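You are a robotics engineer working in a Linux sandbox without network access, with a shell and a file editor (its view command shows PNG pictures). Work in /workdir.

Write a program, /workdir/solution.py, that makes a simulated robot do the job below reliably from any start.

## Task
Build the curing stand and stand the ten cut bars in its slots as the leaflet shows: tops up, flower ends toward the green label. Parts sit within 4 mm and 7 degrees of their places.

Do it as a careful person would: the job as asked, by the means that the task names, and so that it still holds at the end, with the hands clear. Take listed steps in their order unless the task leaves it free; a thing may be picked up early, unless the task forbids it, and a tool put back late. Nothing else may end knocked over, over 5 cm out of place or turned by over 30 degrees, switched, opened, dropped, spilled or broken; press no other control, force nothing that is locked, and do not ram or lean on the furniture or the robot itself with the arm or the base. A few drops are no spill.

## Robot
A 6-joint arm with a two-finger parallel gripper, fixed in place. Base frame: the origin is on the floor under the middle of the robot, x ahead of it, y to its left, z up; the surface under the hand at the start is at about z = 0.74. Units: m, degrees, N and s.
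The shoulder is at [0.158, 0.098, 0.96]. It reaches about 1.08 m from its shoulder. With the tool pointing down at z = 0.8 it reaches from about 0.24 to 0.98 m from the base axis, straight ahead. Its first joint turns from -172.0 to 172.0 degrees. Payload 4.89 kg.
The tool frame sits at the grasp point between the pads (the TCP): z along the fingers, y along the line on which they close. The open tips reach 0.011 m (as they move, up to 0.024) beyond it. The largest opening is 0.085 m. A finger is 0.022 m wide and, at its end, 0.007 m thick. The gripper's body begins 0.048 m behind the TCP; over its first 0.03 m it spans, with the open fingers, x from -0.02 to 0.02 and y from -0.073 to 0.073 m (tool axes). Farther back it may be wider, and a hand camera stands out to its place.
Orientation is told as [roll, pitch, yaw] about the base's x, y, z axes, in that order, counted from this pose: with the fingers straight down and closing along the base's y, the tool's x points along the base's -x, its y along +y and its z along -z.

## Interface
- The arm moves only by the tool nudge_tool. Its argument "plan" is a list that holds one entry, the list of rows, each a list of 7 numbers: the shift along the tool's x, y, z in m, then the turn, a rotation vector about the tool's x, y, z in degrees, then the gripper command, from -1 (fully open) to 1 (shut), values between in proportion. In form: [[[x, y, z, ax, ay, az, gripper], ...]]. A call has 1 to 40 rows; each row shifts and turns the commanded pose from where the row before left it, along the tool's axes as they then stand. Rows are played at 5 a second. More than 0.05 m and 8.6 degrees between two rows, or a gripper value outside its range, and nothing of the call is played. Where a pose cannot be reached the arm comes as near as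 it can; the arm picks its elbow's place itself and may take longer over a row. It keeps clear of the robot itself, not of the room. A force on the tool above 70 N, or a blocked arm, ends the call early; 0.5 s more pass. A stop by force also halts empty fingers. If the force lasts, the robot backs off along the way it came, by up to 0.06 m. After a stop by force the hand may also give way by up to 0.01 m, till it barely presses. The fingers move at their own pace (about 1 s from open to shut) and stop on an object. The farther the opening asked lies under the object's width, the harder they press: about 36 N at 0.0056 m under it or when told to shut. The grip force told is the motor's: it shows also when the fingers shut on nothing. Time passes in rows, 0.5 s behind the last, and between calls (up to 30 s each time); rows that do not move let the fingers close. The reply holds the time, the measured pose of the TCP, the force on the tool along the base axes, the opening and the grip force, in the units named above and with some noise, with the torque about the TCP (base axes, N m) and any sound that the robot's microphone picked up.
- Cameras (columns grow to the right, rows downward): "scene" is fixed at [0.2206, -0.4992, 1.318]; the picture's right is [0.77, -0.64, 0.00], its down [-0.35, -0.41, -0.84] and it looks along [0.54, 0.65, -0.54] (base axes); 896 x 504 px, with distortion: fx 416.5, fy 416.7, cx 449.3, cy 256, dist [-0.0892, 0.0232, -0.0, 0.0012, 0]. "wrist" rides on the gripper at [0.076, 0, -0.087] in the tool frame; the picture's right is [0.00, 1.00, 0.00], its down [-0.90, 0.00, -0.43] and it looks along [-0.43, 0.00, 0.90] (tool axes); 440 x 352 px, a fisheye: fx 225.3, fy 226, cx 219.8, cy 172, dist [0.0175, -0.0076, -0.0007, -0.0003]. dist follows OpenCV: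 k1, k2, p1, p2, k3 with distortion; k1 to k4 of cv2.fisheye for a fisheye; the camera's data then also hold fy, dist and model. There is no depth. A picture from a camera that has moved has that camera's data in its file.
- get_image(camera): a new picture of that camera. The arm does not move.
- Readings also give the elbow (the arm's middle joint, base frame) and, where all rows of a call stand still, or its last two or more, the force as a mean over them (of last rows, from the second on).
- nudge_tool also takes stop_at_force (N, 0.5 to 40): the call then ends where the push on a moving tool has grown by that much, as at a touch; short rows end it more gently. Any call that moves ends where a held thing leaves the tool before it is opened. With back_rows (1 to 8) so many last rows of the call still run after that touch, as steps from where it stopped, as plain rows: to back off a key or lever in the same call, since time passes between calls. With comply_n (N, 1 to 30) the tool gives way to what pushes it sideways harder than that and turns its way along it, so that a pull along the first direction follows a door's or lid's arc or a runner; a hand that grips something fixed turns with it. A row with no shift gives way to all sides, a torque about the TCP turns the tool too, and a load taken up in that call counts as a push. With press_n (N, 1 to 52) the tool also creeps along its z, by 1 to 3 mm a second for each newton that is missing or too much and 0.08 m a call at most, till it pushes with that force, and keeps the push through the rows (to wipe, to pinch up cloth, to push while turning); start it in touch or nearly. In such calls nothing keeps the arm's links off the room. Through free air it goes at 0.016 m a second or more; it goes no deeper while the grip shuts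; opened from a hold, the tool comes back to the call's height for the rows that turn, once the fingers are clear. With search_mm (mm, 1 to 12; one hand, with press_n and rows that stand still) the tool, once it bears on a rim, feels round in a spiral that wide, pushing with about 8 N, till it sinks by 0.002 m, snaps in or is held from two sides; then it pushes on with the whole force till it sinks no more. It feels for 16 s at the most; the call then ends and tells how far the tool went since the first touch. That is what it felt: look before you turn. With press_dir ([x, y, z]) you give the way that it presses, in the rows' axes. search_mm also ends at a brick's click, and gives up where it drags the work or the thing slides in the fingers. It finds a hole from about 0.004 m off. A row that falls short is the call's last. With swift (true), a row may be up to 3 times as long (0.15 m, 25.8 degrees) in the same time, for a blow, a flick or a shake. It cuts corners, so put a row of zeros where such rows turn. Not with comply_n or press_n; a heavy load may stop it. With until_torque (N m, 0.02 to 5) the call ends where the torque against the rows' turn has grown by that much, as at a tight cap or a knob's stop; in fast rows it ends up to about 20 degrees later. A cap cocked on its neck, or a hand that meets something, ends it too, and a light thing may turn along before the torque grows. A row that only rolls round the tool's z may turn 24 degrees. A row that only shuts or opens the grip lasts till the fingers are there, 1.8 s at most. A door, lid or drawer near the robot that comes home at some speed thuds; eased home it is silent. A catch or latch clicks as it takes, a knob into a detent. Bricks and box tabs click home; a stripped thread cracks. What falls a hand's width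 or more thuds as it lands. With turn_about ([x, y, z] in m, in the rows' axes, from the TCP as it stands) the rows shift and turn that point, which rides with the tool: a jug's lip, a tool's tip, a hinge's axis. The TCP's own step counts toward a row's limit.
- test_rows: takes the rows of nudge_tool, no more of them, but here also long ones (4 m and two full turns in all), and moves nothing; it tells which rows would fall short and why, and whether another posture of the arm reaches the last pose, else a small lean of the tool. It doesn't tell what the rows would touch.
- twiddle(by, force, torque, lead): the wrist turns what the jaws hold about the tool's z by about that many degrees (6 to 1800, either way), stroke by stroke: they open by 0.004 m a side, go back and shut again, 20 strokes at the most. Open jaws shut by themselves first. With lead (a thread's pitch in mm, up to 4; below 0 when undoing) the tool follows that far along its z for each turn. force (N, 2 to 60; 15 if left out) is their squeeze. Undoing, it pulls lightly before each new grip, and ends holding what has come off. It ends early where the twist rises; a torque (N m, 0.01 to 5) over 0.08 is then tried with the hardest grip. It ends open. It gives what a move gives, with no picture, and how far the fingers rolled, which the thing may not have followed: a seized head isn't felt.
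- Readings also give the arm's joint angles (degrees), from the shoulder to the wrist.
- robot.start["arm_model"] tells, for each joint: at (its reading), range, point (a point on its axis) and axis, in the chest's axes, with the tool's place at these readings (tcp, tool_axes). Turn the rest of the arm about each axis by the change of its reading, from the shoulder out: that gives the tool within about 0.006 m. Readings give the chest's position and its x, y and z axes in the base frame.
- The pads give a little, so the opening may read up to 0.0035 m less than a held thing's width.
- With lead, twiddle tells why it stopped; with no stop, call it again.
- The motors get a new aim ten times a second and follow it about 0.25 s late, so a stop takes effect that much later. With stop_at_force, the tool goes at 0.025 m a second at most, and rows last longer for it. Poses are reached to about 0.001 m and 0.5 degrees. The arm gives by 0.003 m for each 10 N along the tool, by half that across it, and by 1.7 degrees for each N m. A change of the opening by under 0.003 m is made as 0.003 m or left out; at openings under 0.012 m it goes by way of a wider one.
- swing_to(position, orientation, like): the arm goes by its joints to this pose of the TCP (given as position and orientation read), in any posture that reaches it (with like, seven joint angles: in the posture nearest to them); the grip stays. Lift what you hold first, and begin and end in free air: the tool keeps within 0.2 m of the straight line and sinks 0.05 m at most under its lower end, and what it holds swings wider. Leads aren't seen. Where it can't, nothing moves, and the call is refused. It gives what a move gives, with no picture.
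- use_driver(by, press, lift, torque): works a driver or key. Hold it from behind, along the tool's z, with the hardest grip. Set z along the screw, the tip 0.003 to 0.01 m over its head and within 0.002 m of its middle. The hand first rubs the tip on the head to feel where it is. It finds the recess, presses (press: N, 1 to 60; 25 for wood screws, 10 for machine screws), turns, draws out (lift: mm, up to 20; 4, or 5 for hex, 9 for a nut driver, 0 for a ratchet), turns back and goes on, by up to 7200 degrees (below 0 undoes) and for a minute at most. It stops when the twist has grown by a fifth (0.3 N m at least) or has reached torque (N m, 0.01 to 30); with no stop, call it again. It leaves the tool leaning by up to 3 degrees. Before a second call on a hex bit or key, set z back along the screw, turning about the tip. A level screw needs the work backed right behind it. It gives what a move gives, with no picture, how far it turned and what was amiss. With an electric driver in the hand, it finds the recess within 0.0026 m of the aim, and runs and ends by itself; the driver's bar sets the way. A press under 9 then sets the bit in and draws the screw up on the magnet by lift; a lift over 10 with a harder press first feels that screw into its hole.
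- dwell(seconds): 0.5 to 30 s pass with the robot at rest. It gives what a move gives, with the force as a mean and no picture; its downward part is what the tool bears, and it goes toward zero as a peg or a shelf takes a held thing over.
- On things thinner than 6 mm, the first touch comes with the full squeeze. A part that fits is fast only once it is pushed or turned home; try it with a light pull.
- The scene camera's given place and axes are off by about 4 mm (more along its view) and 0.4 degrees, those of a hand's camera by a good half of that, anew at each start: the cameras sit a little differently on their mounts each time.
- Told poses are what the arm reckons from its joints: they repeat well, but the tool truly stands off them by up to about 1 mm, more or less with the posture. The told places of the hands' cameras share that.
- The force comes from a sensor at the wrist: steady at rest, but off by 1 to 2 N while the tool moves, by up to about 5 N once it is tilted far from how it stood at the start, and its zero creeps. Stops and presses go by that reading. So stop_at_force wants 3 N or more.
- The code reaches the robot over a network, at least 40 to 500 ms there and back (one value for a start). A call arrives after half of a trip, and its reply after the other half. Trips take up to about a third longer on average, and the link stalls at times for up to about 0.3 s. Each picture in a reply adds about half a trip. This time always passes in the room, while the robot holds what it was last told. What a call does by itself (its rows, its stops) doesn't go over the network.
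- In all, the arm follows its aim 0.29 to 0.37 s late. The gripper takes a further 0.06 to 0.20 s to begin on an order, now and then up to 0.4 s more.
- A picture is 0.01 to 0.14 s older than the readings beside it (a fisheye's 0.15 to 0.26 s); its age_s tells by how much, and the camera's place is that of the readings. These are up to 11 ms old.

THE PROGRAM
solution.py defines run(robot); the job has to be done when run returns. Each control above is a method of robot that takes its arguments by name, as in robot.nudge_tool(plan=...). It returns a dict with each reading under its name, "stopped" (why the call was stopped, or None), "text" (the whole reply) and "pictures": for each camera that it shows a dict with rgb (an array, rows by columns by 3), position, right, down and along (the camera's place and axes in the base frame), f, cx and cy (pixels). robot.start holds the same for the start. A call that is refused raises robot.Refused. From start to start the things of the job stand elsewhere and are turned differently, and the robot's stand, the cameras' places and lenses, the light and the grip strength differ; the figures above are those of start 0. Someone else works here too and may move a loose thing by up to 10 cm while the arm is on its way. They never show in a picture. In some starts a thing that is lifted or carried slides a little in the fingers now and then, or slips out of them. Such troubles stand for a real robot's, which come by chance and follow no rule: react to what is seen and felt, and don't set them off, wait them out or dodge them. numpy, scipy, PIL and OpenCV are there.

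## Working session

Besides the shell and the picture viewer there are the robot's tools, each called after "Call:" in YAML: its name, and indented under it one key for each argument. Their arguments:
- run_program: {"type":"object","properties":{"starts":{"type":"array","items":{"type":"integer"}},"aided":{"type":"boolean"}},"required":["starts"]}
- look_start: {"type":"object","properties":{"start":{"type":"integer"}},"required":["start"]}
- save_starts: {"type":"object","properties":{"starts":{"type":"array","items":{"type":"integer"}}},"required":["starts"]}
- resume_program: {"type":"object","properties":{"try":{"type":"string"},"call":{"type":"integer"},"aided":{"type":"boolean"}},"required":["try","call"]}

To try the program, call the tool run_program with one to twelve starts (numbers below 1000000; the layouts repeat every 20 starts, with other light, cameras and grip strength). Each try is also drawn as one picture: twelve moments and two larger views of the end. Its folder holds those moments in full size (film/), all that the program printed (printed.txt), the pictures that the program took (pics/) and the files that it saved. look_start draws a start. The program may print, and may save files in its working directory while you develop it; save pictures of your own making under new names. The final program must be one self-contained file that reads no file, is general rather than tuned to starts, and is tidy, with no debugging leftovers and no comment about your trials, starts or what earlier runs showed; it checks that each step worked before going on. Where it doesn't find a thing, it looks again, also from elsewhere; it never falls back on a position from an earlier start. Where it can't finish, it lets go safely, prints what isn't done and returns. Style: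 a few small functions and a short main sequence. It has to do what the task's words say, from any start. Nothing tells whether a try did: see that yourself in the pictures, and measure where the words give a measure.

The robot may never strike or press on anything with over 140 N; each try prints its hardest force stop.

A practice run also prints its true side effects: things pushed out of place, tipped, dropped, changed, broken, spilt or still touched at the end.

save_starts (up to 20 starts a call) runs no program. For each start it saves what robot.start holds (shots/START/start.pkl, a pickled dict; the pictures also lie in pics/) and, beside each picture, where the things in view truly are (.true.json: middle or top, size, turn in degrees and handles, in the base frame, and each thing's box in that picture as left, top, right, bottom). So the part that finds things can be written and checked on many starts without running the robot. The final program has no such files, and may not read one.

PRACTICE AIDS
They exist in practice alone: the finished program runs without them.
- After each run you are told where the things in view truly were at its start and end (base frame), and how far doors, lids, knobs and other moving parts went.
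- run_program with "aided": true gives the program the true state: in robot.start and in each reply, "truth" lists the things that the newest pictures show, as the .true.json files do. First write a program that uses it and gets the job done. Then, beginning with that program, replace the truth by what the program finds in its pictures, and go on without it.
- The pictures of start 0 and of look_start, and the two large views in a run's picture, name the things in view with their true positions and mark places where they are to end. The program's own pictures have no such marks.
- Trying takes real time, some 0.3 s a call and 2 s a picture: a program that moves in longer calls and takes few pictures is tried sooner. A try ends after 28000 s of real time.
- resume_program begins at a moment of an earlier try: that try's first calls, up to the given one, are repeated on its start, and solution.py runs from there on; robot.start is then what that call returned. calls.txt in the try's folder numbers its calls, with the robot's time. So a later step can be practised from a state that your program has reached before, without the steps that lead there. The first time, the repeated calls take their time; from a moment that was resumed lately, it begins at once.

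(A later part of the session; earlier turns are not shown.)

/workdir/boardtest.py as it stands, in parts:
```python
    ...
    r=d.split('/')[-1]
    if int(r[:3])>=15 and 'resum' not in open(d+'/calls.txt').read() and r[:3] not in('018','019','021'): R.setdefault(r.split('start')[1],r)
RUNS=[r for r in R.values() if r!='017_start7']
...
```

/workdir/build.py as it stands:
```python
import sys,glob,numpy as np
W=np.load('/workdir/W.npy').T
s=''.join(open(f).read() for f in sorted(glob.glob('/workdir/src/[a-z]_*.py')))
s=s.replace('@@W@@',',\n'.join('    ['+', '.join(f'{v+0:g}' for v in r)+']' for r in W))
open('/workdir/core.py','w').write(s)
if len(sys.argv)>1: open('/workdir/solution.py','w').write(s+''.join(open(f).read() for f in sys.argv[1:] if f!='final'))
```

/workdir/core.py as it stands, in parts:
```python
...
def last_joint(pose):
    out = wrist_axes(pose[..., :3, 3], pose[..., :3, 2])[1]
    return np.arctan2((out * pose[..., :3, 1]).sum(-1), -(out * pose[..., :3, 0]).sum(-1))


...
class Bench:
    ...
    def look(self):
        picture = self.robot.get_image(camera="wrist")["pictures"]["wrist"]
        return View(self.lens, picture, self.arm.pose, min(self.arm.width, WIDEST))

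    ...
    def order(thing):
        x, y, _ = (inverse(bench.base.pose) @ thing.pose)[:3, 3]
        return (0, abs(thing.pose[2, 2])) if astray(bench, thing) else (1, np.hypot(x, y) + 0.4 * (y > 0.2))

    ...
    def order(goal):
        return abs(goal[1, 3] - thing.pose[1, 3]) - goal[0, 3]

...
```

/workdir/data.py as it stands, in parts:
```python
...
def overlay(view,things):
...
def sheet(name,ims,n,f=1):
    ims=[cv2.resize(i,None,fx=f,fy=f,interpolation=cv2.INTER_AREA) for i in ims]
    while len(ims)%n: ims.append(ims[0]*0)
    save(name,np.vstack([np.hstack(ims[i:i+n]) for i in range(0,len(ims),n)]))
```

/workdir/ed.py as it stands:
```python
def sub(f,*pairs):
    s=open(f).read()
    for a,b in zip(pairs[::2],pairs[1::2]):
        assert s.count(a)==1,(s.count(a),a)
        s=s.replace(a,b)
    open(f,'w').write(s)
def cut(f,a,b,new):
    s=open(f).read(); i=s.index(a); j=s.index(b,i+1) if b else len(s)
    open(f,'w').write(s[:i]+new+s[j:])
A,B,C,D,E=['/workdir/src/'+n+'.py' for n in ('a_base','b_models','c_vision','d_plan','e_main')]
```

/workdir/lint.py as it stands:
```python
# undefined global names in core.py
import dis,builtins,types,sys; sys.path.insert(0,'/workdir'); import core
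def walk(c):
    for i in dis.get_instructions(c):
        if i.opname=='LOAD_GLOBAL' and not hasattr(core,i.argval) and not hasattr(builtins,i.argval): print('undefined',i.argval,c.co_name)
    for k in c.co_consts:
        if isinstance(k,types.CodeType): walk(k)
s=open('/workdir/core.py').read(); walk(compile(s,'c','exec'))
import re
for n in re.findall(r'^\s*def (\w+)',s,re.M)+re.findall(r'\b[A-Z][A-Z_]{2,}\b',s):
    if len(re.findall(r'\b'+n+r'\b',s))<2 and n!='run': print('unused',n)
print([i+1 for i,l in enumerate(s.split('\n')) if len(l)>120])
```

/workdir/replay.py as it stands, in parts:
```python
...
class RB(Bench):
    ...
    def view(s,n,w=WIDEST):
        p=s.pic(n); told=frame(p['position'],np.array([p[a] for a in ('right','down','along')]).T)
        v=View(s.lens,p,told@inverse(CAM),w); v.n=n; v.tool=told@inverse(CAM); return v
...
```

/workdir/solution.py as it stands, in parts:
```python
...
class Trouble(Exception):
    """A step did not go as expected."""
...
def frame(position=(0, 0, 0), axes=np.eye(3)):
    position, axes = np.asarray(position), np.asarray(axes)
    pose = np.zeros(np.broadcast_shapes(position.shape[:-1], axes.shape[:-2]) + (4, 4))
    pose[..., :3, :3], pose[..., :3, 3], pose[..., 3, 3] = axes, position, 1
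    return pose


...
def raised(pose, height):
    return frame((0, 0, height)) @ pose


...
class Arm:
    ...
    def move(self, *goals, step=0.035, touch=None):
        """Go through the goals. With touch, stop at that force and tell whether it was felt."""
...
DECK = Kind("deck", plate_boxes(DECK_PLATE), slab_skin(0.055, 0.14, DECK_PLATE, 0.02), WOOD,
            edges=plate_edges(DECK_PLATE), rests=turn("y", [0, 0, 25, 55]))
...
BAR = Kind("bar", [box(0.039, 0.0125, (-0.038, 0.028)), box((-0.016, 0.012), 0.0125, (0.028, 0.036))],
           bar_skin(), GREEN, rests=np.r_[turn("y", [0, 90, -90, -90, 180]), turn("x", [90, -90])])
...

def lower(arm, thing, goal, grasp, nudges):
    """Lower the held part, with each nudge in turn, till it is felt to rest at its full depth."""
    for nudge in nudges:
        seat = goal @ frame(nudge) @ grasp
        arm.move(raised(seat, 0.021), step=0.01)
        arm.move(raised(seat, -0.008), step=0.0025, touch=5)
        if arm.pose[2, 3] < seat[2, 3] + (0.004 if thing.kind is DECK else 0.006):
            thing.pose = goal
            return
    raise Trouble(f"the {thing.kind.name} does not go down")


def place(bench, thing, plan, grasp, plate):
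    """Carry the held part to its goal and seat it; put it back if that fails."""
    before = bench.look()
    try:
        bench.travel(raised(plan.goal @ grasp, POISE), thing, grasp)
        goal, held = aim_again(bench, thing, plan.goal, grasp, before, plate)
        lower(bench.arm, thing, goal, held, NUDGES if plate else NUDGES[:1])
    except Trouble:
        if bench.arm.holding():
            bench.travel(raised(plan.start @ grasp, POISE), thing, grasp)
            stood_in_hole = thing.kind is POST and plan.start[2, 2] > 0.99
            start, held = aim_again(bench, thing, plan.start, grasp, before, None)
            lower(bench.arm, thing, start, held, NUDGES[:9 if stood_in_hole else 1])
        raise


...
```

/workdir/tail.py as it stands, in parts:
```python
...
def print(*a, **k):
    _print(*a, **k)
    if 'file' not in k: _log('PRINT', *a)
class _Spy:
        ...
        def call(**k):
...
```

Call:
resume_program:
  try: "028_start1016"
  call: 127

```text
start 1016: the program ran to its end; ended at 447 s after 73 calls; force stops 0; side effects: stand post is still touched; picture: runs/030_start1016/film.png
truly, at the start (base frame, m): curing stand base middle [0.788, 0.045, 0.756], turned -92.0 degrees; upper deck middle [0.65, 0.057, 0.753], turned -88.0 degrees; cut soap bar middle [0.727, 0.482, 0.788], turned -95.0 degrees; cut soap bar middle [0.723, 0.432, 0.788], turned -95.0 degrees; cut soap bar middle [0.718, 0.382, 0.788], turned -95.0 degrees; cut soap bar middle [0.713, 0.332, 0.788], turned -95.0 degrees; cut soap bar middle [0.708, 0.283, 0.788], turned -95.0 degrees; stand post middle [0.829, 0.412, 0.815], turned -95.0 degrees; stand post middle [0.822, 0.332, 0.815], turned -95.0 degrees; cut soap bar middle [0.688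, -0.152, 0.788], turned -89.0 degrees; cut soap bar middle [0.689, -0.202, 0.788], turned -89.0 degrees; cut soap bar middle [0.69, -0.252, 0.788], turned -89.0 degrees; cut soap bar middle [0.69, -0.302, 0.788], turned -89.0 degrees; cut soap bar middle [0.691, -0.352, 0.788], turned -89.0 degrees; stand post middle [0.797, -0.211, 0.815], turned -89.0 degrees; stand post middle [0.798, -0.291, 0.815], turned -89.0 degrees
truly, at the end (base frame, m): curing stand base middle [0.788, 0.045, 0.756], turned -91.0 degrees; upper deck middle [0.65, 0.057, 0.753], turned -88.0 degrees; cut soap bar middle [0.727, 0.482, 0.788], turned -95.0 degrees; cut soap bar middle [0.723, 0.432, 0.788], turned -95.0 degrees; cut soap bar middle [0.718, 0.382, 0.788], turned -95.0 degrees; cut soap bar middle [0.713, 0.332, 0.788], turned -95.0 degrees; cut soap bar middle [0.708, 0.283, 0.788], turned -95.0 degrees; cut soap bar middle [0.789, 0.134, 0.796], turned -92.0 degrees; cut soap bar middle [0.789, 0.089, 0.796], turned -91.0 degrees; cut soap bar middle [0.788, 0.044, 0.796], turned -91.0 degrees; cut soap bar middle [0.786, -0.001, 0.796], turned -91.0 degrees; cut soap bar middle [0.785, -0.046, 0.796], turned -91.0 degrees; stand post middle [0.827, -0.084, 0.808], turned -114.0 degrees; stand post middle [0.743, -0.085, 0.822], turned -131.0 degrees; bar board middle [0.722, -0.252, 0.752], turned -89.0 degrees; curing stand leaflet middle [1.087, 0.08, 0.873], turned -85.0 degrees
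0.0 [-0.5, -1.0] [0.4, 0.2, 0.0]
1.0 [1.2, 0.0] [0.7, 0.0, 0.0]
1.4 [0.6, 0.7] [0.9, 0.6, 0.1]
1.8 [1.2, -0.1] [1.5, 0.1, 0.0]
2.2 [-0.4, 2.2] [-0.5, 2.0, 13.7]
2.6 [-2.8, 1.5] [-2.5, 1.5, 13.7]
1.0 [0.2, -1.7] [-0.1, -1.1, -0.2]
1.4 [-0.3, 0.6] [-0.4, 0.5, 0.0]
1.8 [-2.0, -0.7] [-2.1, -0.6, 13.9]
2.2 [2.2, 0.5] [1.9, 0.1, 11.1] >5 [2.0, 0.1, 0.0]
2.6 [0.8, -2.2] [0.7, -1.8, 11.2] >5 [0.1, -1.7, 0.1]
1.0 [-0.6, -0.9] [-0.6, -0.4, -0.1]
1.4 [-0.5, 0.4] [-0.9, 0.6, 0.3]
1.8 [0.0, -1.3] [0.7, -0.9, 0.0]
2.2 [-0.4, 1.4] [-1.2, 1.2, -0.2]
2.6 [-2.2, 1.3] [-2.4, 1.5, 13.7]
1.0 [1.2, 0.3] [0.8, 0.0, 0.0]
1.4 [-0.8, 1.4] [-0.9, 1.1, -0.2]
1.8 [0.2, 1.2] [0.1, 1.5, -0.1]
2.2 [0.4, 2.1] [0.1, 2.1, 14.1]
2.6 [-0.2, -2.4] [0.2, -1.7, 0.1]
1.0 [0.0, -0.3] [-0.8, 1.1, 0.0]
1.4 [-1.2, 0.0] [-0.9, 0.5, 0.0]
1.8 [1.4, -0.1] [1.0, -0.3, -0.1]
2.2 [2.7, -0.8] [3.1, -0.7, 13.9]
2.6 [-0.5, -2.3] [-0.8, -2.8, 13.9]
```

```bash
cd /workdir && cat > t1.py <<'EOF'
from ed import *
cut(E,'def lower(','def place(','''def lower(arm, thing, goal, grasp, nudges):
    """Lower the held part, with each nudge in turn, till it rests at its full depth. Tenons get a second push."""
    for nudge in nudges:
        seat = goal @ frame(nudge) @ grasp
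        arm.move(raised(seat, 0.021), step=0.01)
        for _ in range(1 if thing.kind is BAR else 2):
            arm.move(raised(seat, -0.008), step=0.0025, touch=5)
            if arm.pose[2, 3] < seat[2, 3] + (0.004 if thing.kind is DECK else 0.006):
                thing.pose = goal
                return
    raise Trouble(f"the {thing.kind.name} does not go down")


''')
EOF
python3 t1.py; python3 build.py final; ./py lint.py; cp solution.py final_v3.py
```

```text
unused TCP
unused INTER_CUBIC
[]
```

Call:
run_program:
  starts: [1023,1024,1025,1026,1027,1028,1029,1030,1031,1032]

```text
start 1023: the program ran to its end; ended at 611 s after 252 calls; force stops 0; side effects: none; picture: runs/031_start1023/film.png
truly, at the start (base frame, m): curing stand base middle [0.653, 0.023, 0.756], turned -96.0 degrees; upper deck middle [0.485, 0.009, 0.753], turned -89.0 degrees; cut soap bar middle [0.529, 0.421, 0.788], turned -85.0 degrees; cut soap bar middle [0.533, 0.372, 0.788], turned -85.0 degrees; cut soap bar middle [0.537, 0.322, 0.788], turned -85.0 degrees; cut soap bar middle [0.542, 0.272, 0.788], turned -85.0 degrees; cut soap bar middle [0.546, 0.222, 0.788], turned -85.0 degrees; stand post middle [0.642, 0.371, 0.815], turned -85.0 degrees; stand post middle [0.649, 0.291, 0.815], turned -85.0 degrees; cut soap bar middle [0.556, -0.191, 0.788], turned -99.0 degrees; cut soap bar middle [0.548, -0.241, 0.788], turned -99.0 degrees; cut soap bar middle [0.541, -0.29, 0.788], turned -99.0 degrees; cut soap bar middle [0.533, -0.34, 0.788], turned -99.0 degrees; cut soap bar middle [0.525, -0.389, 0.788], turned -99.0 degrees; stand post middle [0.654, -0.268, 0.815], turned -99.0 degrees; stand post middle [0.641, -0.347, 0.815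], turned -99.0 degrees
truly, at the end (base frame, m): curing stand base middle [0.655, 0.023, 0.756], turned -95.0 degrees; upper deck middle [0.655, 0.024, 0.871], turned -95.0 degrees; cut soap bar middle [0.658, 0.07, 0.908], turned -95.0 degrees; cut soap bar middle [0.655, 0.025, 0.908], turned -95.0 degrees; cut soap bar middle [0.65, -0.02, 0.908], turned -95.0 degrees; cut soap bar middle [0.646, -0.064, 0.908], turned -95.0 degrees; cut soap bar middle [0.648, -0.066, 0.796], turned -96.0 degrees; stand post middle [0.625, 0.155, 0.808], turned -155.0 degrees; stand post middle [0.709, 0.147, 0.808], turned -60.0 degrees; cut soap bar middle [0.664, 0.114, 0.796], turned -95.0 degrees; cut soap bar middle [0.66, 0.069, 0.796], turned -95.0 degrees; cut soap bar middle [0.656, 0.024, 0.796], turned -95.0 degrees; cut soap bar middle [0.65, -0.021, 0.796], turned -95.0 degrees; cut soap bar middle [0.663, 0.114, 0.908], turned -95.0 degrees; stand post middle [0.685, -0.108, 0.808], turned -111.0 degrees; stand post middle [0.602, -0.1, 0.808], turned -121.0 degrees
The stand is built and holds all ten bars.

start 1024: the program ran to its end; ended at 647 s after 298 calls; force stops 0; side effects: none; picture: runs/031_start1024/film.png
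truly, at the start (base frame, m): curing stand base middle [0.789, 0.113, 0.756], turned -94.0 degrees; upper deck middle [0.628, 0.109, 0.753], turned -90.0 degrees; cut soap bar middle [0.674, 0.524, 0.788], turned -77.0 degrees; cut soap bar middle [0.685, 0.475, 0.788], turned -77.0 degrees; cut soap bar middle [0.696, 0.427, 0.788], turned -77.0 degrees; cut soap bar middle [0.707, 0.378, 0.788], turned -77.0 degrees; cut soap bar middle [0.719, 0.329, 0.788], turned -77.0 degrees; stand post middle [0.793, 0.49, 0.815], turned -77.0 degrees; stand post middle [0.811, 0.412, 0.815], turned -77.0 degrees; cut soap bar middle [0.709, -0.096, 0.788], turned -92.0 degrees; cut soap bar middle [0.707, -0.146, 0.788], turned -92.0 degrees; cut soap bar middle [0.705, -0.196, 0.788], turned -92.0 degrees; cut soap bar middle [0.703, -0.246, 0.788], turned -92.0 degrees; cut soap bar middle [0.701, -0.296, 0.788], turned -92.0 degrees; stand post middle [0.814, -0.161, 0.815], turned -92.0 degrees; stand post middle [0.811, -0.241, 0.815], turned -92.0 degrees
truly, at the end (base frame, m): curing stand base middle [0.788, 0.112, 0.756], turned -94.0 degrees; upper deck middle [0.789, 0.112, 0.871], turned -94.0 degrees; cut soap bar middle [0.794, 0.201, 0.908], turned -94.0 degrees; cut soap bar middle [0.791, 0.156, 0.908], turned -94.0 degrees; cut soap bar middle [0.787, 0.112, 0.908], turned -94.0 degrees; cut soap bar middle [0.784, 0.067, 0.908], turned -94.0 degrees; cut soap bar middle [0.782, 0.022, 0.908], turned -94.0 degrees; stand post middle [0.755, 0.242, 0.808], turned -152.0 degrees; stand post middle [0.839, 0.237, 0.808], turned -63.0 degrees; cut soap bar middle [0.793, 0.202, 0.796], turned -94.0 degrees; cut soap bar middle [0.79, 0.157, 0.796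], turned -94.0 degrees; cut soap bar middle [0.787, 0.112, 0.796], turned -92.0 degrees; cut soap bar middle [0.785, 0.067, 0.796], turned -93.0 degrees; cut soap bar middle [0.781, 0.022, 0.796], turned -94.0 degrees; stand post middle [0.821, -0.019, 0.808], turned -117.0 degrees; stand post middle [0.737, -0.013, 0.808], turned -129.0 degrees
Looking again: the arm fell short of its goal
The stand is built and holds all ten bars.

start 1025: the program ran to its end; ended at 585 s after 268 calls; force stops 0; side effects: none; picture: runs/031_start1025/film.png
truly, at the start (base frame, m): curing stand base middle [0.633, 0.048, 0.756], turned -94.0 degrees; upper deck middle [0.489, 0.054, 0.753], turned -90.0 degrees; cut soap bar middle [0.509, 0.464, 0.788], turned -78.0 degrees; cut soap bar middle [0.519, 0.415, 0.788], turned -78.0 degrees; cut soap bar middle [0.53, 0.366, 0.788], turned -78.0 degrees; cut soap bar middle [0.54, 0.317, 0.788], turned -78.0 degrees; cut soap bar middle [0.55, 0.268, 0.788], turned -78.0 degrees; stand post middle [0.627, 0.427, 0.815], turned -78.0 degrees; stand post middle [0.644, 0.349, 0.815], turned -78.0 degrees; cut soap bar middle [0.536, -0.15, 0.788], turned -87.0 degrees; cut soap bar middle [0.538, -0.2, 0.788], turned -87.0 degrees; cut soap bar middle [0.541, -0.25, 0.788], turned -87.0 degrees; cut soap bar middle [0.543, -0.3, 0.788], turned -87.0 degrees; cut soap bar middle [0.546, -0.35, 0.788], turned -87.0 degrees; stand post middle [0.647, -0.205, 0.815], turned -87.0 degrees; stand post middle [0.651, -0.285, 0.815], turned -87.0 degrees
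truly, at the end (base frame, m): curing stand base middle [0.633, 0.048, 0.756], turned -93.0 degrees; upper deck middle [0.633, 0.049, 0.871], turned -93.0 degrees; cut soap bar middle [0.638, 0.14, 0.908], turned -93.0 degrees; cut soap bar middle [0.635, 0.095, 0.908], turned -93.0 degrees; cut soap bar middle [0.632, 0.05, 0.908], turned -93.0 degrees; cut soap bar middle [0.629, 0.005, 0.908], turned -94.0 degrees; cut soap bar middle [0.627, -0.039, 0.908], turned -93.0 degrees; stand post middle [0.598, 0.179, 0.808], turned -46.0 degrees; stand post middle [0.682, 0.174, 0.808], turned -58.0 degrees; cut soap bar middle [0.638, 0.139, 0.796], turned -93.0 degrees; cut soap bar middle [0.634, 0.094, 0.796], turned -93.0 degrees; cut soap bar middle [0.633, 0.049, 0.796], turned -93.0 degrees; cut soap bar middle [0.63, 0.004, 0.796], turned -93.0 degrees; cut soap bar middle [0.627, -0.041, 0.796], turned -93.0 degrees; stand post middle [0.667, -0.082, 0.808], turned -99.0 degrees; stand post middle [0.583, -0.077, 0.808], turned -107.0 degrees
The stand is built and holds all ten bars.

start 1026: the program ran to its end; ended at 743 s after 325 calls; force stops 0; side effects: none; picture: runs/031_start1026/film.png
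truly, at the start (base frame, m): curing stand base middle [0.662, 0.123, 0.756], turned -84.0 degrees; upper deck middle [0.506, 0.118, 0.753], turned -89.0 degrees; cut soap bar middle [0.574, 0.528, 0.788], turned -96.0 degrees; cut soap bar middle [0.568, 0.478, 0.788], turned -96.0 degrees; cut soap bar middle [0.563, 0.428, 0.788], turned -96.0 degrees; cut soap bar middle [0.558, 0.378, 0.788], turned -96.0 degrees; cut soap bar middle [0.553, 0.329, 0.788], turned -96.0 degrees; stand post middle [0.675, 0.457, 0.815], turned -96.0 degrees; stand post middle [0.667, 0.377, 0.815], turned -96.0 degrees; cut soap bar middle [0.579, -0.098, 0.788], turned -105.0 degrees; cut soap bar middle [0.566, -0.146, 0.788], turned -105.0 degrees; cut soap bar middle [0.553, -0.194, 0.788], turned -105.0 degrees; cut soap bar middle [0.54, -0.243, 0.788], turned -105.0 degrees; cut soap bar middle [0.528, -0.291, 0.788], turned -105.0 degrees; stand post middle [0.668, -0.183, 0.815], turned -105.0 degrees; stand post middle [0.648, -0.261, 0.815], turned -105.0 degrees
truly, at the end (base frame, m): curing stand base middle [0.658, 0.124, 0.756], turned -84.0 degrees; upper deck middle [0.658, 0.125, 0.871], turned -84.0 degrees; cut soap bar middle [0.648, 0.215, 0.908], turned -83.0 degrees; cut soap bar middle [0.653, 0.17, 0.908], turned -83.0 degrees; cut soap bar middle [0.658, 0.126, 0.908], turned -84.0 degrees; cut soap bar middle [0.663, 0.081, 0.908], turned -83.0 degrees; cut soap bar middle [0.668, 0.036, 0.908], turned -84.0 degrees; stand post middle [0.602, 0.247, 0.808], turned -160.0 degrees; stand post middle [0.685, 0.256, 0.808], turned -72.0 degrees; cut soap bar middle [0.648, 0.213, 0.796], turned -83.0 degrees; cut soap bar middle [0.654, 0.169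, 0.796], turned -83.0 degrees; cut soap bar middle [0.659, 0.124, 0.796], turned -84.0 degrees; cut soap bar middle [0.663, 0.08, 0.796], turned -83.0 degrees; cut soap bar middle [0.667, 0.034, 0.796], turned -83.0 degrees; stand post middle [0.715, 0.002, 0.808], turned -116.0 degrees; stand post middle [0.631, -0.007, 0.808], turned -132.0 degrees
Looking again: the bar does not go down
The stand is built and holds all ten bars.

start 1027: the program ran to its end; ended at 545 s after 260 calls; force stops 0; side effects: none; picture: runs/031_start1027/film.png
truly, at the start (base frame, m): curing stand base middle [0.678, -0.045, 0.756], turned -91.0 degrees; upper deck middle [0.524, -0.038, 0.753], turned -90.0 degrees; cut soap bar middle [0.601, 0.379, 0.788], turned -101.0 degrees; cut soap bar middle [0.591, 0.33, 0.788], turned -101.0 degrees; cut soap bar middle [0.582, 0.28, 0.788], turned -101.0 degrees; cut soap bar middle [0.572, 0.231, 0.788], turned -101.0 degrees; cut soap bar middle [0.563, 0.182, 0.788], turned -101.0 degrees; stand post middle [0.695, 0.299, 0.815], turned -101.0 degrees; stand post middle [0.68, 0.221, 0.815], turned -101.0 degrees; cut soap bar middle [0.627, -0.246, 0.788], turned -95.0 degrees; cut soap bar middle [0.623, -0.296, 0.788], turned -95.0 degrees; cut soap bar middle [0.618, -0.346, 0.788], turned -95.0 degrees; cut soap bar middle [0.613, -0.395, 0.788], turned -95.0 degrees; cut soap bar middle [0.608, -0.445, 0.788], turned -95.0 degrees; stand post middle [0.729, -0.316, 0.815], turned -95.0 degrees; stand post middle [0.722, -0.396, 0.815], turned -95.0 degrees
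truly, at the end (base frame, m): curing stand base middle [0.677, -0.046, 0.756], turned -91.0 degrees; upper deck middle [0.676, -0.047, 0.871], turned -91.0 degrees; cut soap bar middle [0.677, 0.042, 0.908], turned -91.0 degrees; cut soap bar middle [0.676, -0.003, 0.908], turned -91.0 degrees; cut soap bar middle [0.675, -0.048, 0.908], turned -91.0 degrees; cut soap bar middle [0.674, -0.093, 0.908], turned -91.0 degrees; cut soap bar middle [0.673, -0.138, 0.908], turned -91.0 degrees; stand post middle [0.637, 0.082, 0.808], turned -160.0 degrees; stand post middle [0.722, 0.08, 0.808], turned -75.0 degrees; cut soap bar middle [0.677, 0.043, 0.796], turned -91.0 degrees; cut soap bar middle [0.677, -0.002, 0.796], turned -91.0 degrees; cut soap bar middle [0.676, -0.047, 0.796], turned -91.0 degrees; cut soap bar middle [0.675, -0.092, 0.796], turned -91.0 degrees; cut soap bar middle [0.676, -0.137, 0.796], turned -91.0 degrees; stand post middle [0.716, -0.175, 0.808], turned -111.0 degrees; stand post middle [0.632, -0.174, 0.808], turned -132.0 degrees
The stand is built and holds all ten bars.

start 1028: the program ran to its end; ended at 528 s after 262 calls; force stops 0; side effects: none; picture: runs/031_start1028/film.png
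truly, at the start (base frame, m): curing stand base middle [0.632, 0.026, 0.756], turned -90.0 degrees; upper deck middle [0.478, 0.025, 0.753], turned -90.0 degrees; cut soap bar middle [0.54, 0.448, 0.788], turned -96.0 degrees; cut soap bar middle [0.534, 0.399, 0.788], turned -96.0 degrees; cut soap bar middle [0.529, 0.349, 0.788], turned -96.0 degrees; cut soap bar middle [0.523, 0.299, 0.788], turned -96.0 degrees; cut soap bar middle [0.517, 0.25, 0.788], turned -96.0 degrees; stand post middle [0.641, 0.377, 0.815], turned -96.0 degrees; stand post middle [0.632, 0.297, 0.815], turned -96.0 degrees; cut soap bar middle [0.58, -0.191, 0.788], turned -100.0 degrees; cut soap bar middle [0.571, -0.24, 0.788], turned -100.0 degrees; cut soap bar middle [0.562, -0.289, 0.788], turned -100.0 degrees; cut soap bar middle [0.553, -0.339, 0.788], turned -100.0 degrees; cut soap bar middle [0.544, -0.388, 0.788], turned -100.0 degrees; stand post middle [0.676, -0.27, 0.815], turned -100.0 degrees; stand post middle [0.662, -0.348, 0.815], turned -100.0 degrees
truly, at the end (base frame, m): curing stand base middle [0.633, 0.029, 0.756], turned -90.0 degrees; upper deck middle [0.634, 0.03, 0.871], turned -90.0 degrees; cut soap bar middle [0.634, 0.121, 0.908], turned -89.0 degrees; cut soap bar middle [0.634, 0.076, 0.908], turned -90.0 degrees; cut soap bar middle [0.634, 0.03, 0.908], turned -89.0 degrees; cut soap bar middle [0.634, -0.014, 0.908], turned -90.0 degrees; cut soap bar middle [0.634, -0.06, 0.908], turned -90.0 degrees; stand post middle [0.591, 0.157, 0.808], turned -159.0 degrees; stand post middle [0.675, 0.157, 0.808], turned -73.0 degrees; cut soap bar middle [0.633, 0.12, 0.796], turned -90.0 degrees; cut soap bar middle [0.632, 0.075, 0.796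], turned -90.0 degrees; cut soap bar middle [0.633, 0.029, 0.796], turned -90.0 degrees; cut soap bar middle [0.632, -0.016, 0.796], turned -90.0 degrees; cut soap bar middle [0.634, -0.061, 0.796], turned -90.0 degrees; stand post middle [0.676, -0.099, 0.808], turned -106.0 degrees; stand post middle [0.592, -0.099, 0.808], turned -117.0 degrees
The stand is built and holds all ten bars.

start 1029: the program ran to its end; ended at 573 s after 264 calls; force stops 0; side effects: none; picture: runs/031_start1029/film.png
truly, at the start (base frame, m): curing stand base middle [0.757, -0.001, 0.756], turned -94.0 degrees; upper deck middle [0.583, 0.021, 0.753], turned -84.0 degrees; cut soap bar middle [0.658, 0.429, 0.788], turned -86.0 degrees; cut soap bar middle [0.662, 0.379, 0.788], turned -86.0 degrees; cut soap bar middle [0.666, 0.329, 0.788], turned -86.0 degrees; cut soap bar middle [0.669, 0.279, 0.788], turned -86.0 degrees; cut soap bar middle [0.673, 0.229, 0.788], turned -86.0 degrees; stand post middle [0.77, 0.377, 0.815], turned -86.0 degrees; stand post middle [0.776, 0.297, 0.815], turned -86.0 degrees; cut soap bar middle [0.637, -0.195, 0.788], turned -90.0 degrees; cut soap bar middle [0.637, -0.245, 0.788], turned -90.0 degrees; cut soap bar middle [0.637, -0.295, 0.788], turned -90.0 degrees; cut soap bar middle [0.637, -0.345, 0.788], turned -90.0 degrees; cut soap bar middle [0.637, -0.395, 0.788], turned -90.0 degrees; stand post middle [0.745, -0.255, 0.815], turned -90.0 degrees; stand post middle [0.745, -0.335, 0.815], turned -90.0 degrees
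truly, at the end (base frame, m): curing stand base middle [0.756, -0.001, 0.756], turned -93.0 degrees; upper deck middle [0.755, 0.0, 0.871], turned -93.0 degrees; cut soap bar middle [0.76, 0.09, 0.908], turned -94.0 degrees; cut soap bar middle [0.757, 0.046, 0.908], turned -93.0 degrees; cut soap bar middle [0.755, -0.001, 0.908], turned -93.0 degrees; cut soap bar middle [0.751, -0.044, 0.908], turned -93.0 degrees; cut soap bar middle [0.749, -0.089, 0.908], turned -94.0 degrees; stand post middle [0.721, 0.13, 0.808], turned -156.0 degrees; stand post middle [0.805, 0.125, 0.808], turned -52.0 degrees; cut soap bar middle [0.76, 0.089, 0.796], turned -94.0 degrees; cut soap bar middle [0.758, 0.045, 0.796], turned -93.0 degrees; cut soap bar middle [0.755, -0.001, 0.796], turned -94.0 degrees; cut soap bar middle [0.754, -0.046, 0.796], turned -94.0 degrees; cut soap bar middle [0.75, -0.09, 0.796], turned -94.0 degrees; stand post middle [0.79, -0.131, 0.808], turned -108.0 degrees; stand post middle [0.706, -0.126, 0.808], turned -111.0 degrees
The stand is built and holds all ten bars.

start 1030: the program ran to its end; ended at 625 s after 290 calls; force stops 0; side effects: none; picture: runs/031_start1030/film.png
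truly, at the start (base frame, m): curing stand base middle [0.636, -0.027, 0.756], turned -91.0 degrees; upper deck middle [0.499, -0.024, 0.753], turned -89.0 degrees; cut soap bar middle [0.557, 0.368, 0.788], turned -88.0 degrees; cut soap bar middle [0.558, 0.318, 0.788], turned -88.0 degrees; cut soap bar middle [0.56, 0.268, 0.788], turned -88.0 degrees; cut soap bar middle [0.562, 0.218, 0.788], turned -88.0 degrees; cut soap bar middle [0.563, 0.168, 0.788], turned -88.0 degrees; stand post middle [0.667, 0.311, 0.815], turned -88.0 degrees; stand post middle [0.669, 0.231, 0.815], turned -88.0 degrees; cut soap bar middle [0.566, -0.238, 0.788], turned -95.0 degrees; cut soap bar middle [0.561, -0.287, 0.788], turned -95.0 degrees; cut soap bar middle [0.557, -0.337, 0.788], turned -95.0 degrees; cut soap bar middle [0.552, -0.387, 0.788], turned -95.0 degrees; cut soap bar middle [0.548, -0.437, 0.788], turned -95.0 degrees; stand post middle [0.668, -0.307, 0.815], turned -95.0 degrees; stand post middle [0.661, -0.387, 0.815], turned -95.0 degrees
truly, at the end (base frame, m): curing stand base middle [0.637, -0.025, 0.756], turned -91.0 degrees; upper deck middle [0.637, -0.024, 0.871], turned -91.0 degrees; cut soap bar middle [0.638, 0.022, 0.908], turned -91.0 degrees; cut soap bar middle [0.638, -0.024, 0.908], turned -91.0 degrees; cut soap bar middle [0.635, -0.068, 0.908], turned -91.0 degrees; cut soap bar middle [0.635, -0.113, 0.908], turned -91.0 degrees; cut soap bar middle [0.637, -0.114, 0.796], turned -91.0 degrees; stand post middle [0.597, 0.104, 0.808], turned -156.0 degrees; stand post middle [0.681, 0.103, 0.808], turned -57.0 degrees; cut soap bar middle [0.638, 0.066, 0.796], turned -91.0 degrees; cut soap bar middle [0.638, 0.021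, 0.796], turned -90.0 degrees; cut soap bar middle [0.637, -0.024, 0.796], turned -91.0 degrees; cut soap bar middle [0.637, -0.069, 0.796], turned -91.0 degrees; cut soap bar middle [0.639, 0.067, 0.908], turned -91.0 degrees; stand post middle [0.677, -0.153, 0.808], turned -102.0 degrees; stand post middle [0.593, -0.152, 0.808], turned -116.0 degrees
Looking again: stopped in row 15: the held thing left the tool; the commanded pose is now the measured one
The stand is built and holds all ten bars.

start 1031: the program ran to its end; ended at 695 s after 330 calls; force stops 0; side effects: none; picture: runs/031_start1031/film.png
truly, at the start (base frame, m): curing stand base middle [0.83, -0.077, 0.756], turned -93.0 degrees; upper deck middle [0.671, -0.08, 0.753], turned -82.0 degrees; cut soap bar middle [0.757, 0.316, 0.788], turned -92.0 degrees; cut soap bar middle [0.755, 0.266, 0.788], turned -92.0 degrees; cut soap bar middle [0.753, 0.217, 0.788], turned -92.0 degrees; cut soap bar middle [0.752, 0.167, 0.788], turned -92.0 degrees; cut soap bar middle [0.75, 0.117, 0.788], turned -92.0 degrees; stand post middle [0.863, 0.252, 0.815], turned -92.0 degrees; stand post middle [0.86, 0.172, 0.815], turned -92.0 degrees; cut soap bar middle [0.754, -0.29, 0.788], turned -87.0 degrees; cut soap bar middle [0.756, -0.339, 0.788], turned -87.0 degrees; cut soap bar middle [0.759, -0.389, 0.788], turned -87.0 degrees; cut soap bar middle [0.761, -0.439, 0.788], turned -87.0 degrees; cut soap bar middle [0.763, -0.489, 0.788], turned -87.0 degrees; stand post middle [0.865, -0.345, 0.815], turned -87.0 degrees; stand post middle [0.869, -0.424, 0.815], turned -87.0 degrees
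truly, at the end (base frame, m): curing stand base middle [0.831, -0.077, 0.756], turned -93.0 degrees; upper deck middle [0.831, -0.077, 0.871], turned -93.0 degrees; cut soap bar middle [0.836, 0.013, 0.908], turned -93.0 degrees; cut soap bar middle [0.834, -0.032, 0.908], turned -93.0 degrees; cut soap bar middle [0.828, -0.121, 0.908], turned -93.0 degrees; cut soap bar middle [0.826, -0.167, 0.908], turned -93.0 degrees; cut soap bar middle [0.831, -0.078, 0.908], turned -93.0 degrees; stand post middle [0.795, 0.054, 0.808], turned -151.0 degrees; cut soap bar middle [0.835, 0.013, 0.796], turned -93.0 degrees; cut soap bar middle [0.832, -0.032, 0.796], turned -93.0 degrees; cut soap bar middle [0.83, -0.077, 0.796], turned -93.0 degrees; cut soap bar middle [0.827, -0.122, 0.796], turned -92.0 degrees; cut soap bar middle [0.826, -0.167, 0.796], turned -93.0 degrees; stand post middle [0.867, -0.206, 0.808], turned -96.0 degrees; stand post middle [0.783, -0.202, 0.808], turned -117.0 degrees; curing stand leaflet middle [1.119, -0.087, 0.873], turned -98.0 degrees
Looking again: stopped in row 4: the held thing left the tool; the commanded pose is now the measured one
The stand is built and holds all ten bars.

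start 1032: the program ran to its end; ended at 542 s after 252 calls; force stops 0; side effects: none; picture: runs/031_start1032/film.png
truly, at the start (base frame, m): curing stand base middle [0.704, 0.058, 0.756], turned -86.0 degrees; upper deck middle [0.528, 0.07, 0.753], turned -92.0 degrees; cut soap bar middle [0.625, 0.471, 0.788], turned -96.0 degrees; cut soap bar middle [0.62, 0.422, 0.788], turned -96.0 degrees; cut soap bar middle [0.615, 0.372, 0.788], turned -96.0 degrees; cut soap bar middle [0.609, 0.322, 0.788], turned -96.0 degrees; cut soap bar middle [0.604, 0.273, 0.788], turned -96.0 degrees; stand post middle [0.726, 0.4, 0.815], turned -96.0 degrees; stand post middle [0.718, 0.321, 0.815], turned -96.0 degrees; cut soap bar middle [0.593, -0.139, 0.788], turned -92.0 degrees; cut soap bar middle [0.592, -0.189, 0.788], turned -92.0 degrees; cut soap bar middle [0.59, -0.239, 0.788], turned -92.0 degrees; cut soap bar middle [0.588, -0.289, 0.788], turned -92.0 degrees; cut soap bar middle [0.586, -0.339, 0.788], turned -92.0 degrees; stand post middle [0.699, -0.203, 0.815], turned -92.0 degrees; stand post middle [0.696, -0.283, 0.815], turned -92.0 degrees
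truly, at the end (base frame, m): curing stand base middle [0.704, 0.059, 0.756], turned -86.0 degrees; upper deck middle [0.704, 0.06, 0.871], turned -86.0 degrees; cut soap bar middle [0.698, 0.15, 0.908], turned -87.0 degrees; cut soap bar middle [0.701, 0.105, 0.908], turned -86.0 degrees; cut soap bar middle [0.704, 0.061, 0.908], turned -86.0 degrees; cut soap bar middle [0.706, 0.015, 0.908], turned -86.0 degrees; cut soap bar middle [0.708, -0.029, 0.908], turned -86.0 degrees; stand post middle [0.654, 0.184, 0.808], turned -151.0 degrees; stand post middle [0.738, 0.189, 0.808], turned -64.0 degrees; cut soap bar middle [0.698, 0.149, 0.796], turned -86.0 degrees; cut soap bar middle [0.701, 0.104, 0.796], turned -86.0 degrees; cut soap bar middle [0.703, 0.059, 0.796], turned -86.0 degrees; cut soap bar middle [0.706, 0.015, 0.796], turned -86.0 degrees; cut soap bar middle [0.709, -0.03, 0.796], turned -86.0 degrees; stand post middle [0.755, -0.066, 0.808], turned -109.0 degrees; stand post middle [0.67, -0.071, 0.808], turned -114.0 degrees
The stand is built and holds all ten bars.
```

```bash
cd /workdir; cat > seq.sh <<'EOF'
#!/bin/bash
for r in "$@"; do echo $r; awk '{printf "%s", ($4=="get_image")? " "$1"i" : "."}' /workdir/runs/*_start$r/calls.txt | sed 's/^.* 36i//'; echo; done
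EOF
chmod +x seq.sh; ./seq.sh 1024 1026; cat > ci.py <<'EOF'
# ci.py RUN call.. : pictures by call number -> v/pv.png
from replay import *
d=glob.glob('/workdir/runs/*'+sys.argv[1])[-1]; b=RB(d.split('/')[-1])
calls=[int(l.split()[0]) for l in open(d+'/calls.txt') if 'get_image' in l]; M=dict(zip(calls,b.order[1:])); ims=[]
for a in sys.argv[2:]:
    c=int(a); c=calls[c] if c<0 else c; v=b.view(M[c]); im=data.overlay(v,[]); cv2.putText(im,str(c),(10,40),0,1.2,(255,255,0),2); ims.append(im); print(c,M[c],np.int32(v.tool[:3,3]*1e3),np.round(v.tool[:3,2],2),'j6 %.0f'%np.degrees(last_joint(v.tool)))
data.sheet('pv',ims,min(len(ims),2 if len(ims)<5 else 3),.6 if len(ims)<5 else .5)
EOF
./py ci.py start1031 -1 -2 -3 -4
```

```text
1024
.. 39i.. 42i. 44i...... 51i.. 54i. 56i...... 63i.. 66i. 68i...... 75i.. 78i. 80i...... 87i. 89i. 91i. 93i.. 96i.. 99i. 101i...... 108i. 110i. 112i. 114i.. 117i.. 120i. 122i...... 129i.. 132i. 134i...... 141i.. 144i. 146i...... 153i.. 156i. 158i....... 166i. 168i. 170i. 172i.. 175i.. 178i. 180i...... 187i. 189i. 191i. 193i.. 196i.. 199i. 201i...... 208i.. 211i. 213i...... 220i.. 223i. 225i...... 232i.. 235i. 237i...... 244i.. 247i. 249i...... 256i.. 259i. 261i...... 268i.. 271i. 273i...... 280i.. 283i. 285i...... 292i. 294i. 296i. 298i
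1026
.. 39i.. 42i. 44i...... 51i.. 54i. 56i........ 65i.. 68i. 70i....................................... 110i....... 118i. 120i. 122i. 124i.. 127i.. 130i. 132i...... 139i. 141i. 143i. 145i.. 148i.. 151i. 153i...... 160i.. 163i. 165i...... 172i. 174i. 176i. 178i.. 181i.. 184i. 186i...... 193i.. 196i. 198i...... 205i.. 208i. 210i...... 217i.. 220i. 222i...... 229i. 231i. 233i. 235i.. 238i.. 241i. 243i...... 250i. 252i. 254i. 256i.. 259i.. 262i. 264i...... 271i.. 274i. 276i...... 283i.. 286i. 288i...... 295i.. 298i. 300i...... 307i.. 310i. 312i...... 319i. 321i. 323i. 325i
330 374 [ 848  -93 1058] [ 0.  0. -1.] j6 -149
328 372 [ 793 -129 1058] [ 0.13  0.16 -0.98] j6 -77
326 370 [ 774  -47 1058] [ 0.18 -0.1  -0.98] j6 13
324 368 [ 863  -18 1058] [-0.1  -0.19 -0.98] j6 110
```

View /workdir/v/pv.png

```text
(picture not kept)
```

```bash
cd /workdir && ./py ci.py start1024 75 78 80 87 93 96; cp v/pv.png v/pv2.png; sed -n 78,88p runs/031_start1024/calls.txt | tr '\n' ';'; echo; ./py ci.py start1026 65 68 70 110
```

```text
75 94 [ 670 -247  856] [ 0.81 -0.03 -0.59] j6 -28
78 97 [ 670 -246  796] [ 0.81 -0.03 -0.59] j6 -28
80 100 [793  66 866] [-0.57  0.04 -0.82] j6 -1
87 108 [872  24 940] [-0.17  0.12 -0.98] j6 -152
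93 115 [839 127 940] [-0.07 -0.2  -0.98] j6 111
96 118 [ 668 -297  856] [ 0.81 -0.02 -0.58] j6 -34
78 184.1 s get_image;79 189.2 s nudge_tool;80 189.4 s get_image;81 192.7 s nudge_tool;82 195.2 s nudge_tool;83 196.6 s nudge_tool;84 197.9 s nudge_tool;85 203.2 s nudge_tool;86 204.7 s nudge_tool;87 204.9 s get_image;88 208.2 s nudge_tool;
65 84 [ 531 -185  879] [ 0.67 -0.21 -0.71] j6 -24
68 87 [ 532 -187  818] [ 0.67 -0.21 -0.71] j6 -25
70 90 [691 126 855] [-0.7  -0.08 -0.71] j6 -3
110 135 [ 533 -186  858] [ 0.67 -0.2  -0.71] j6 -25
```

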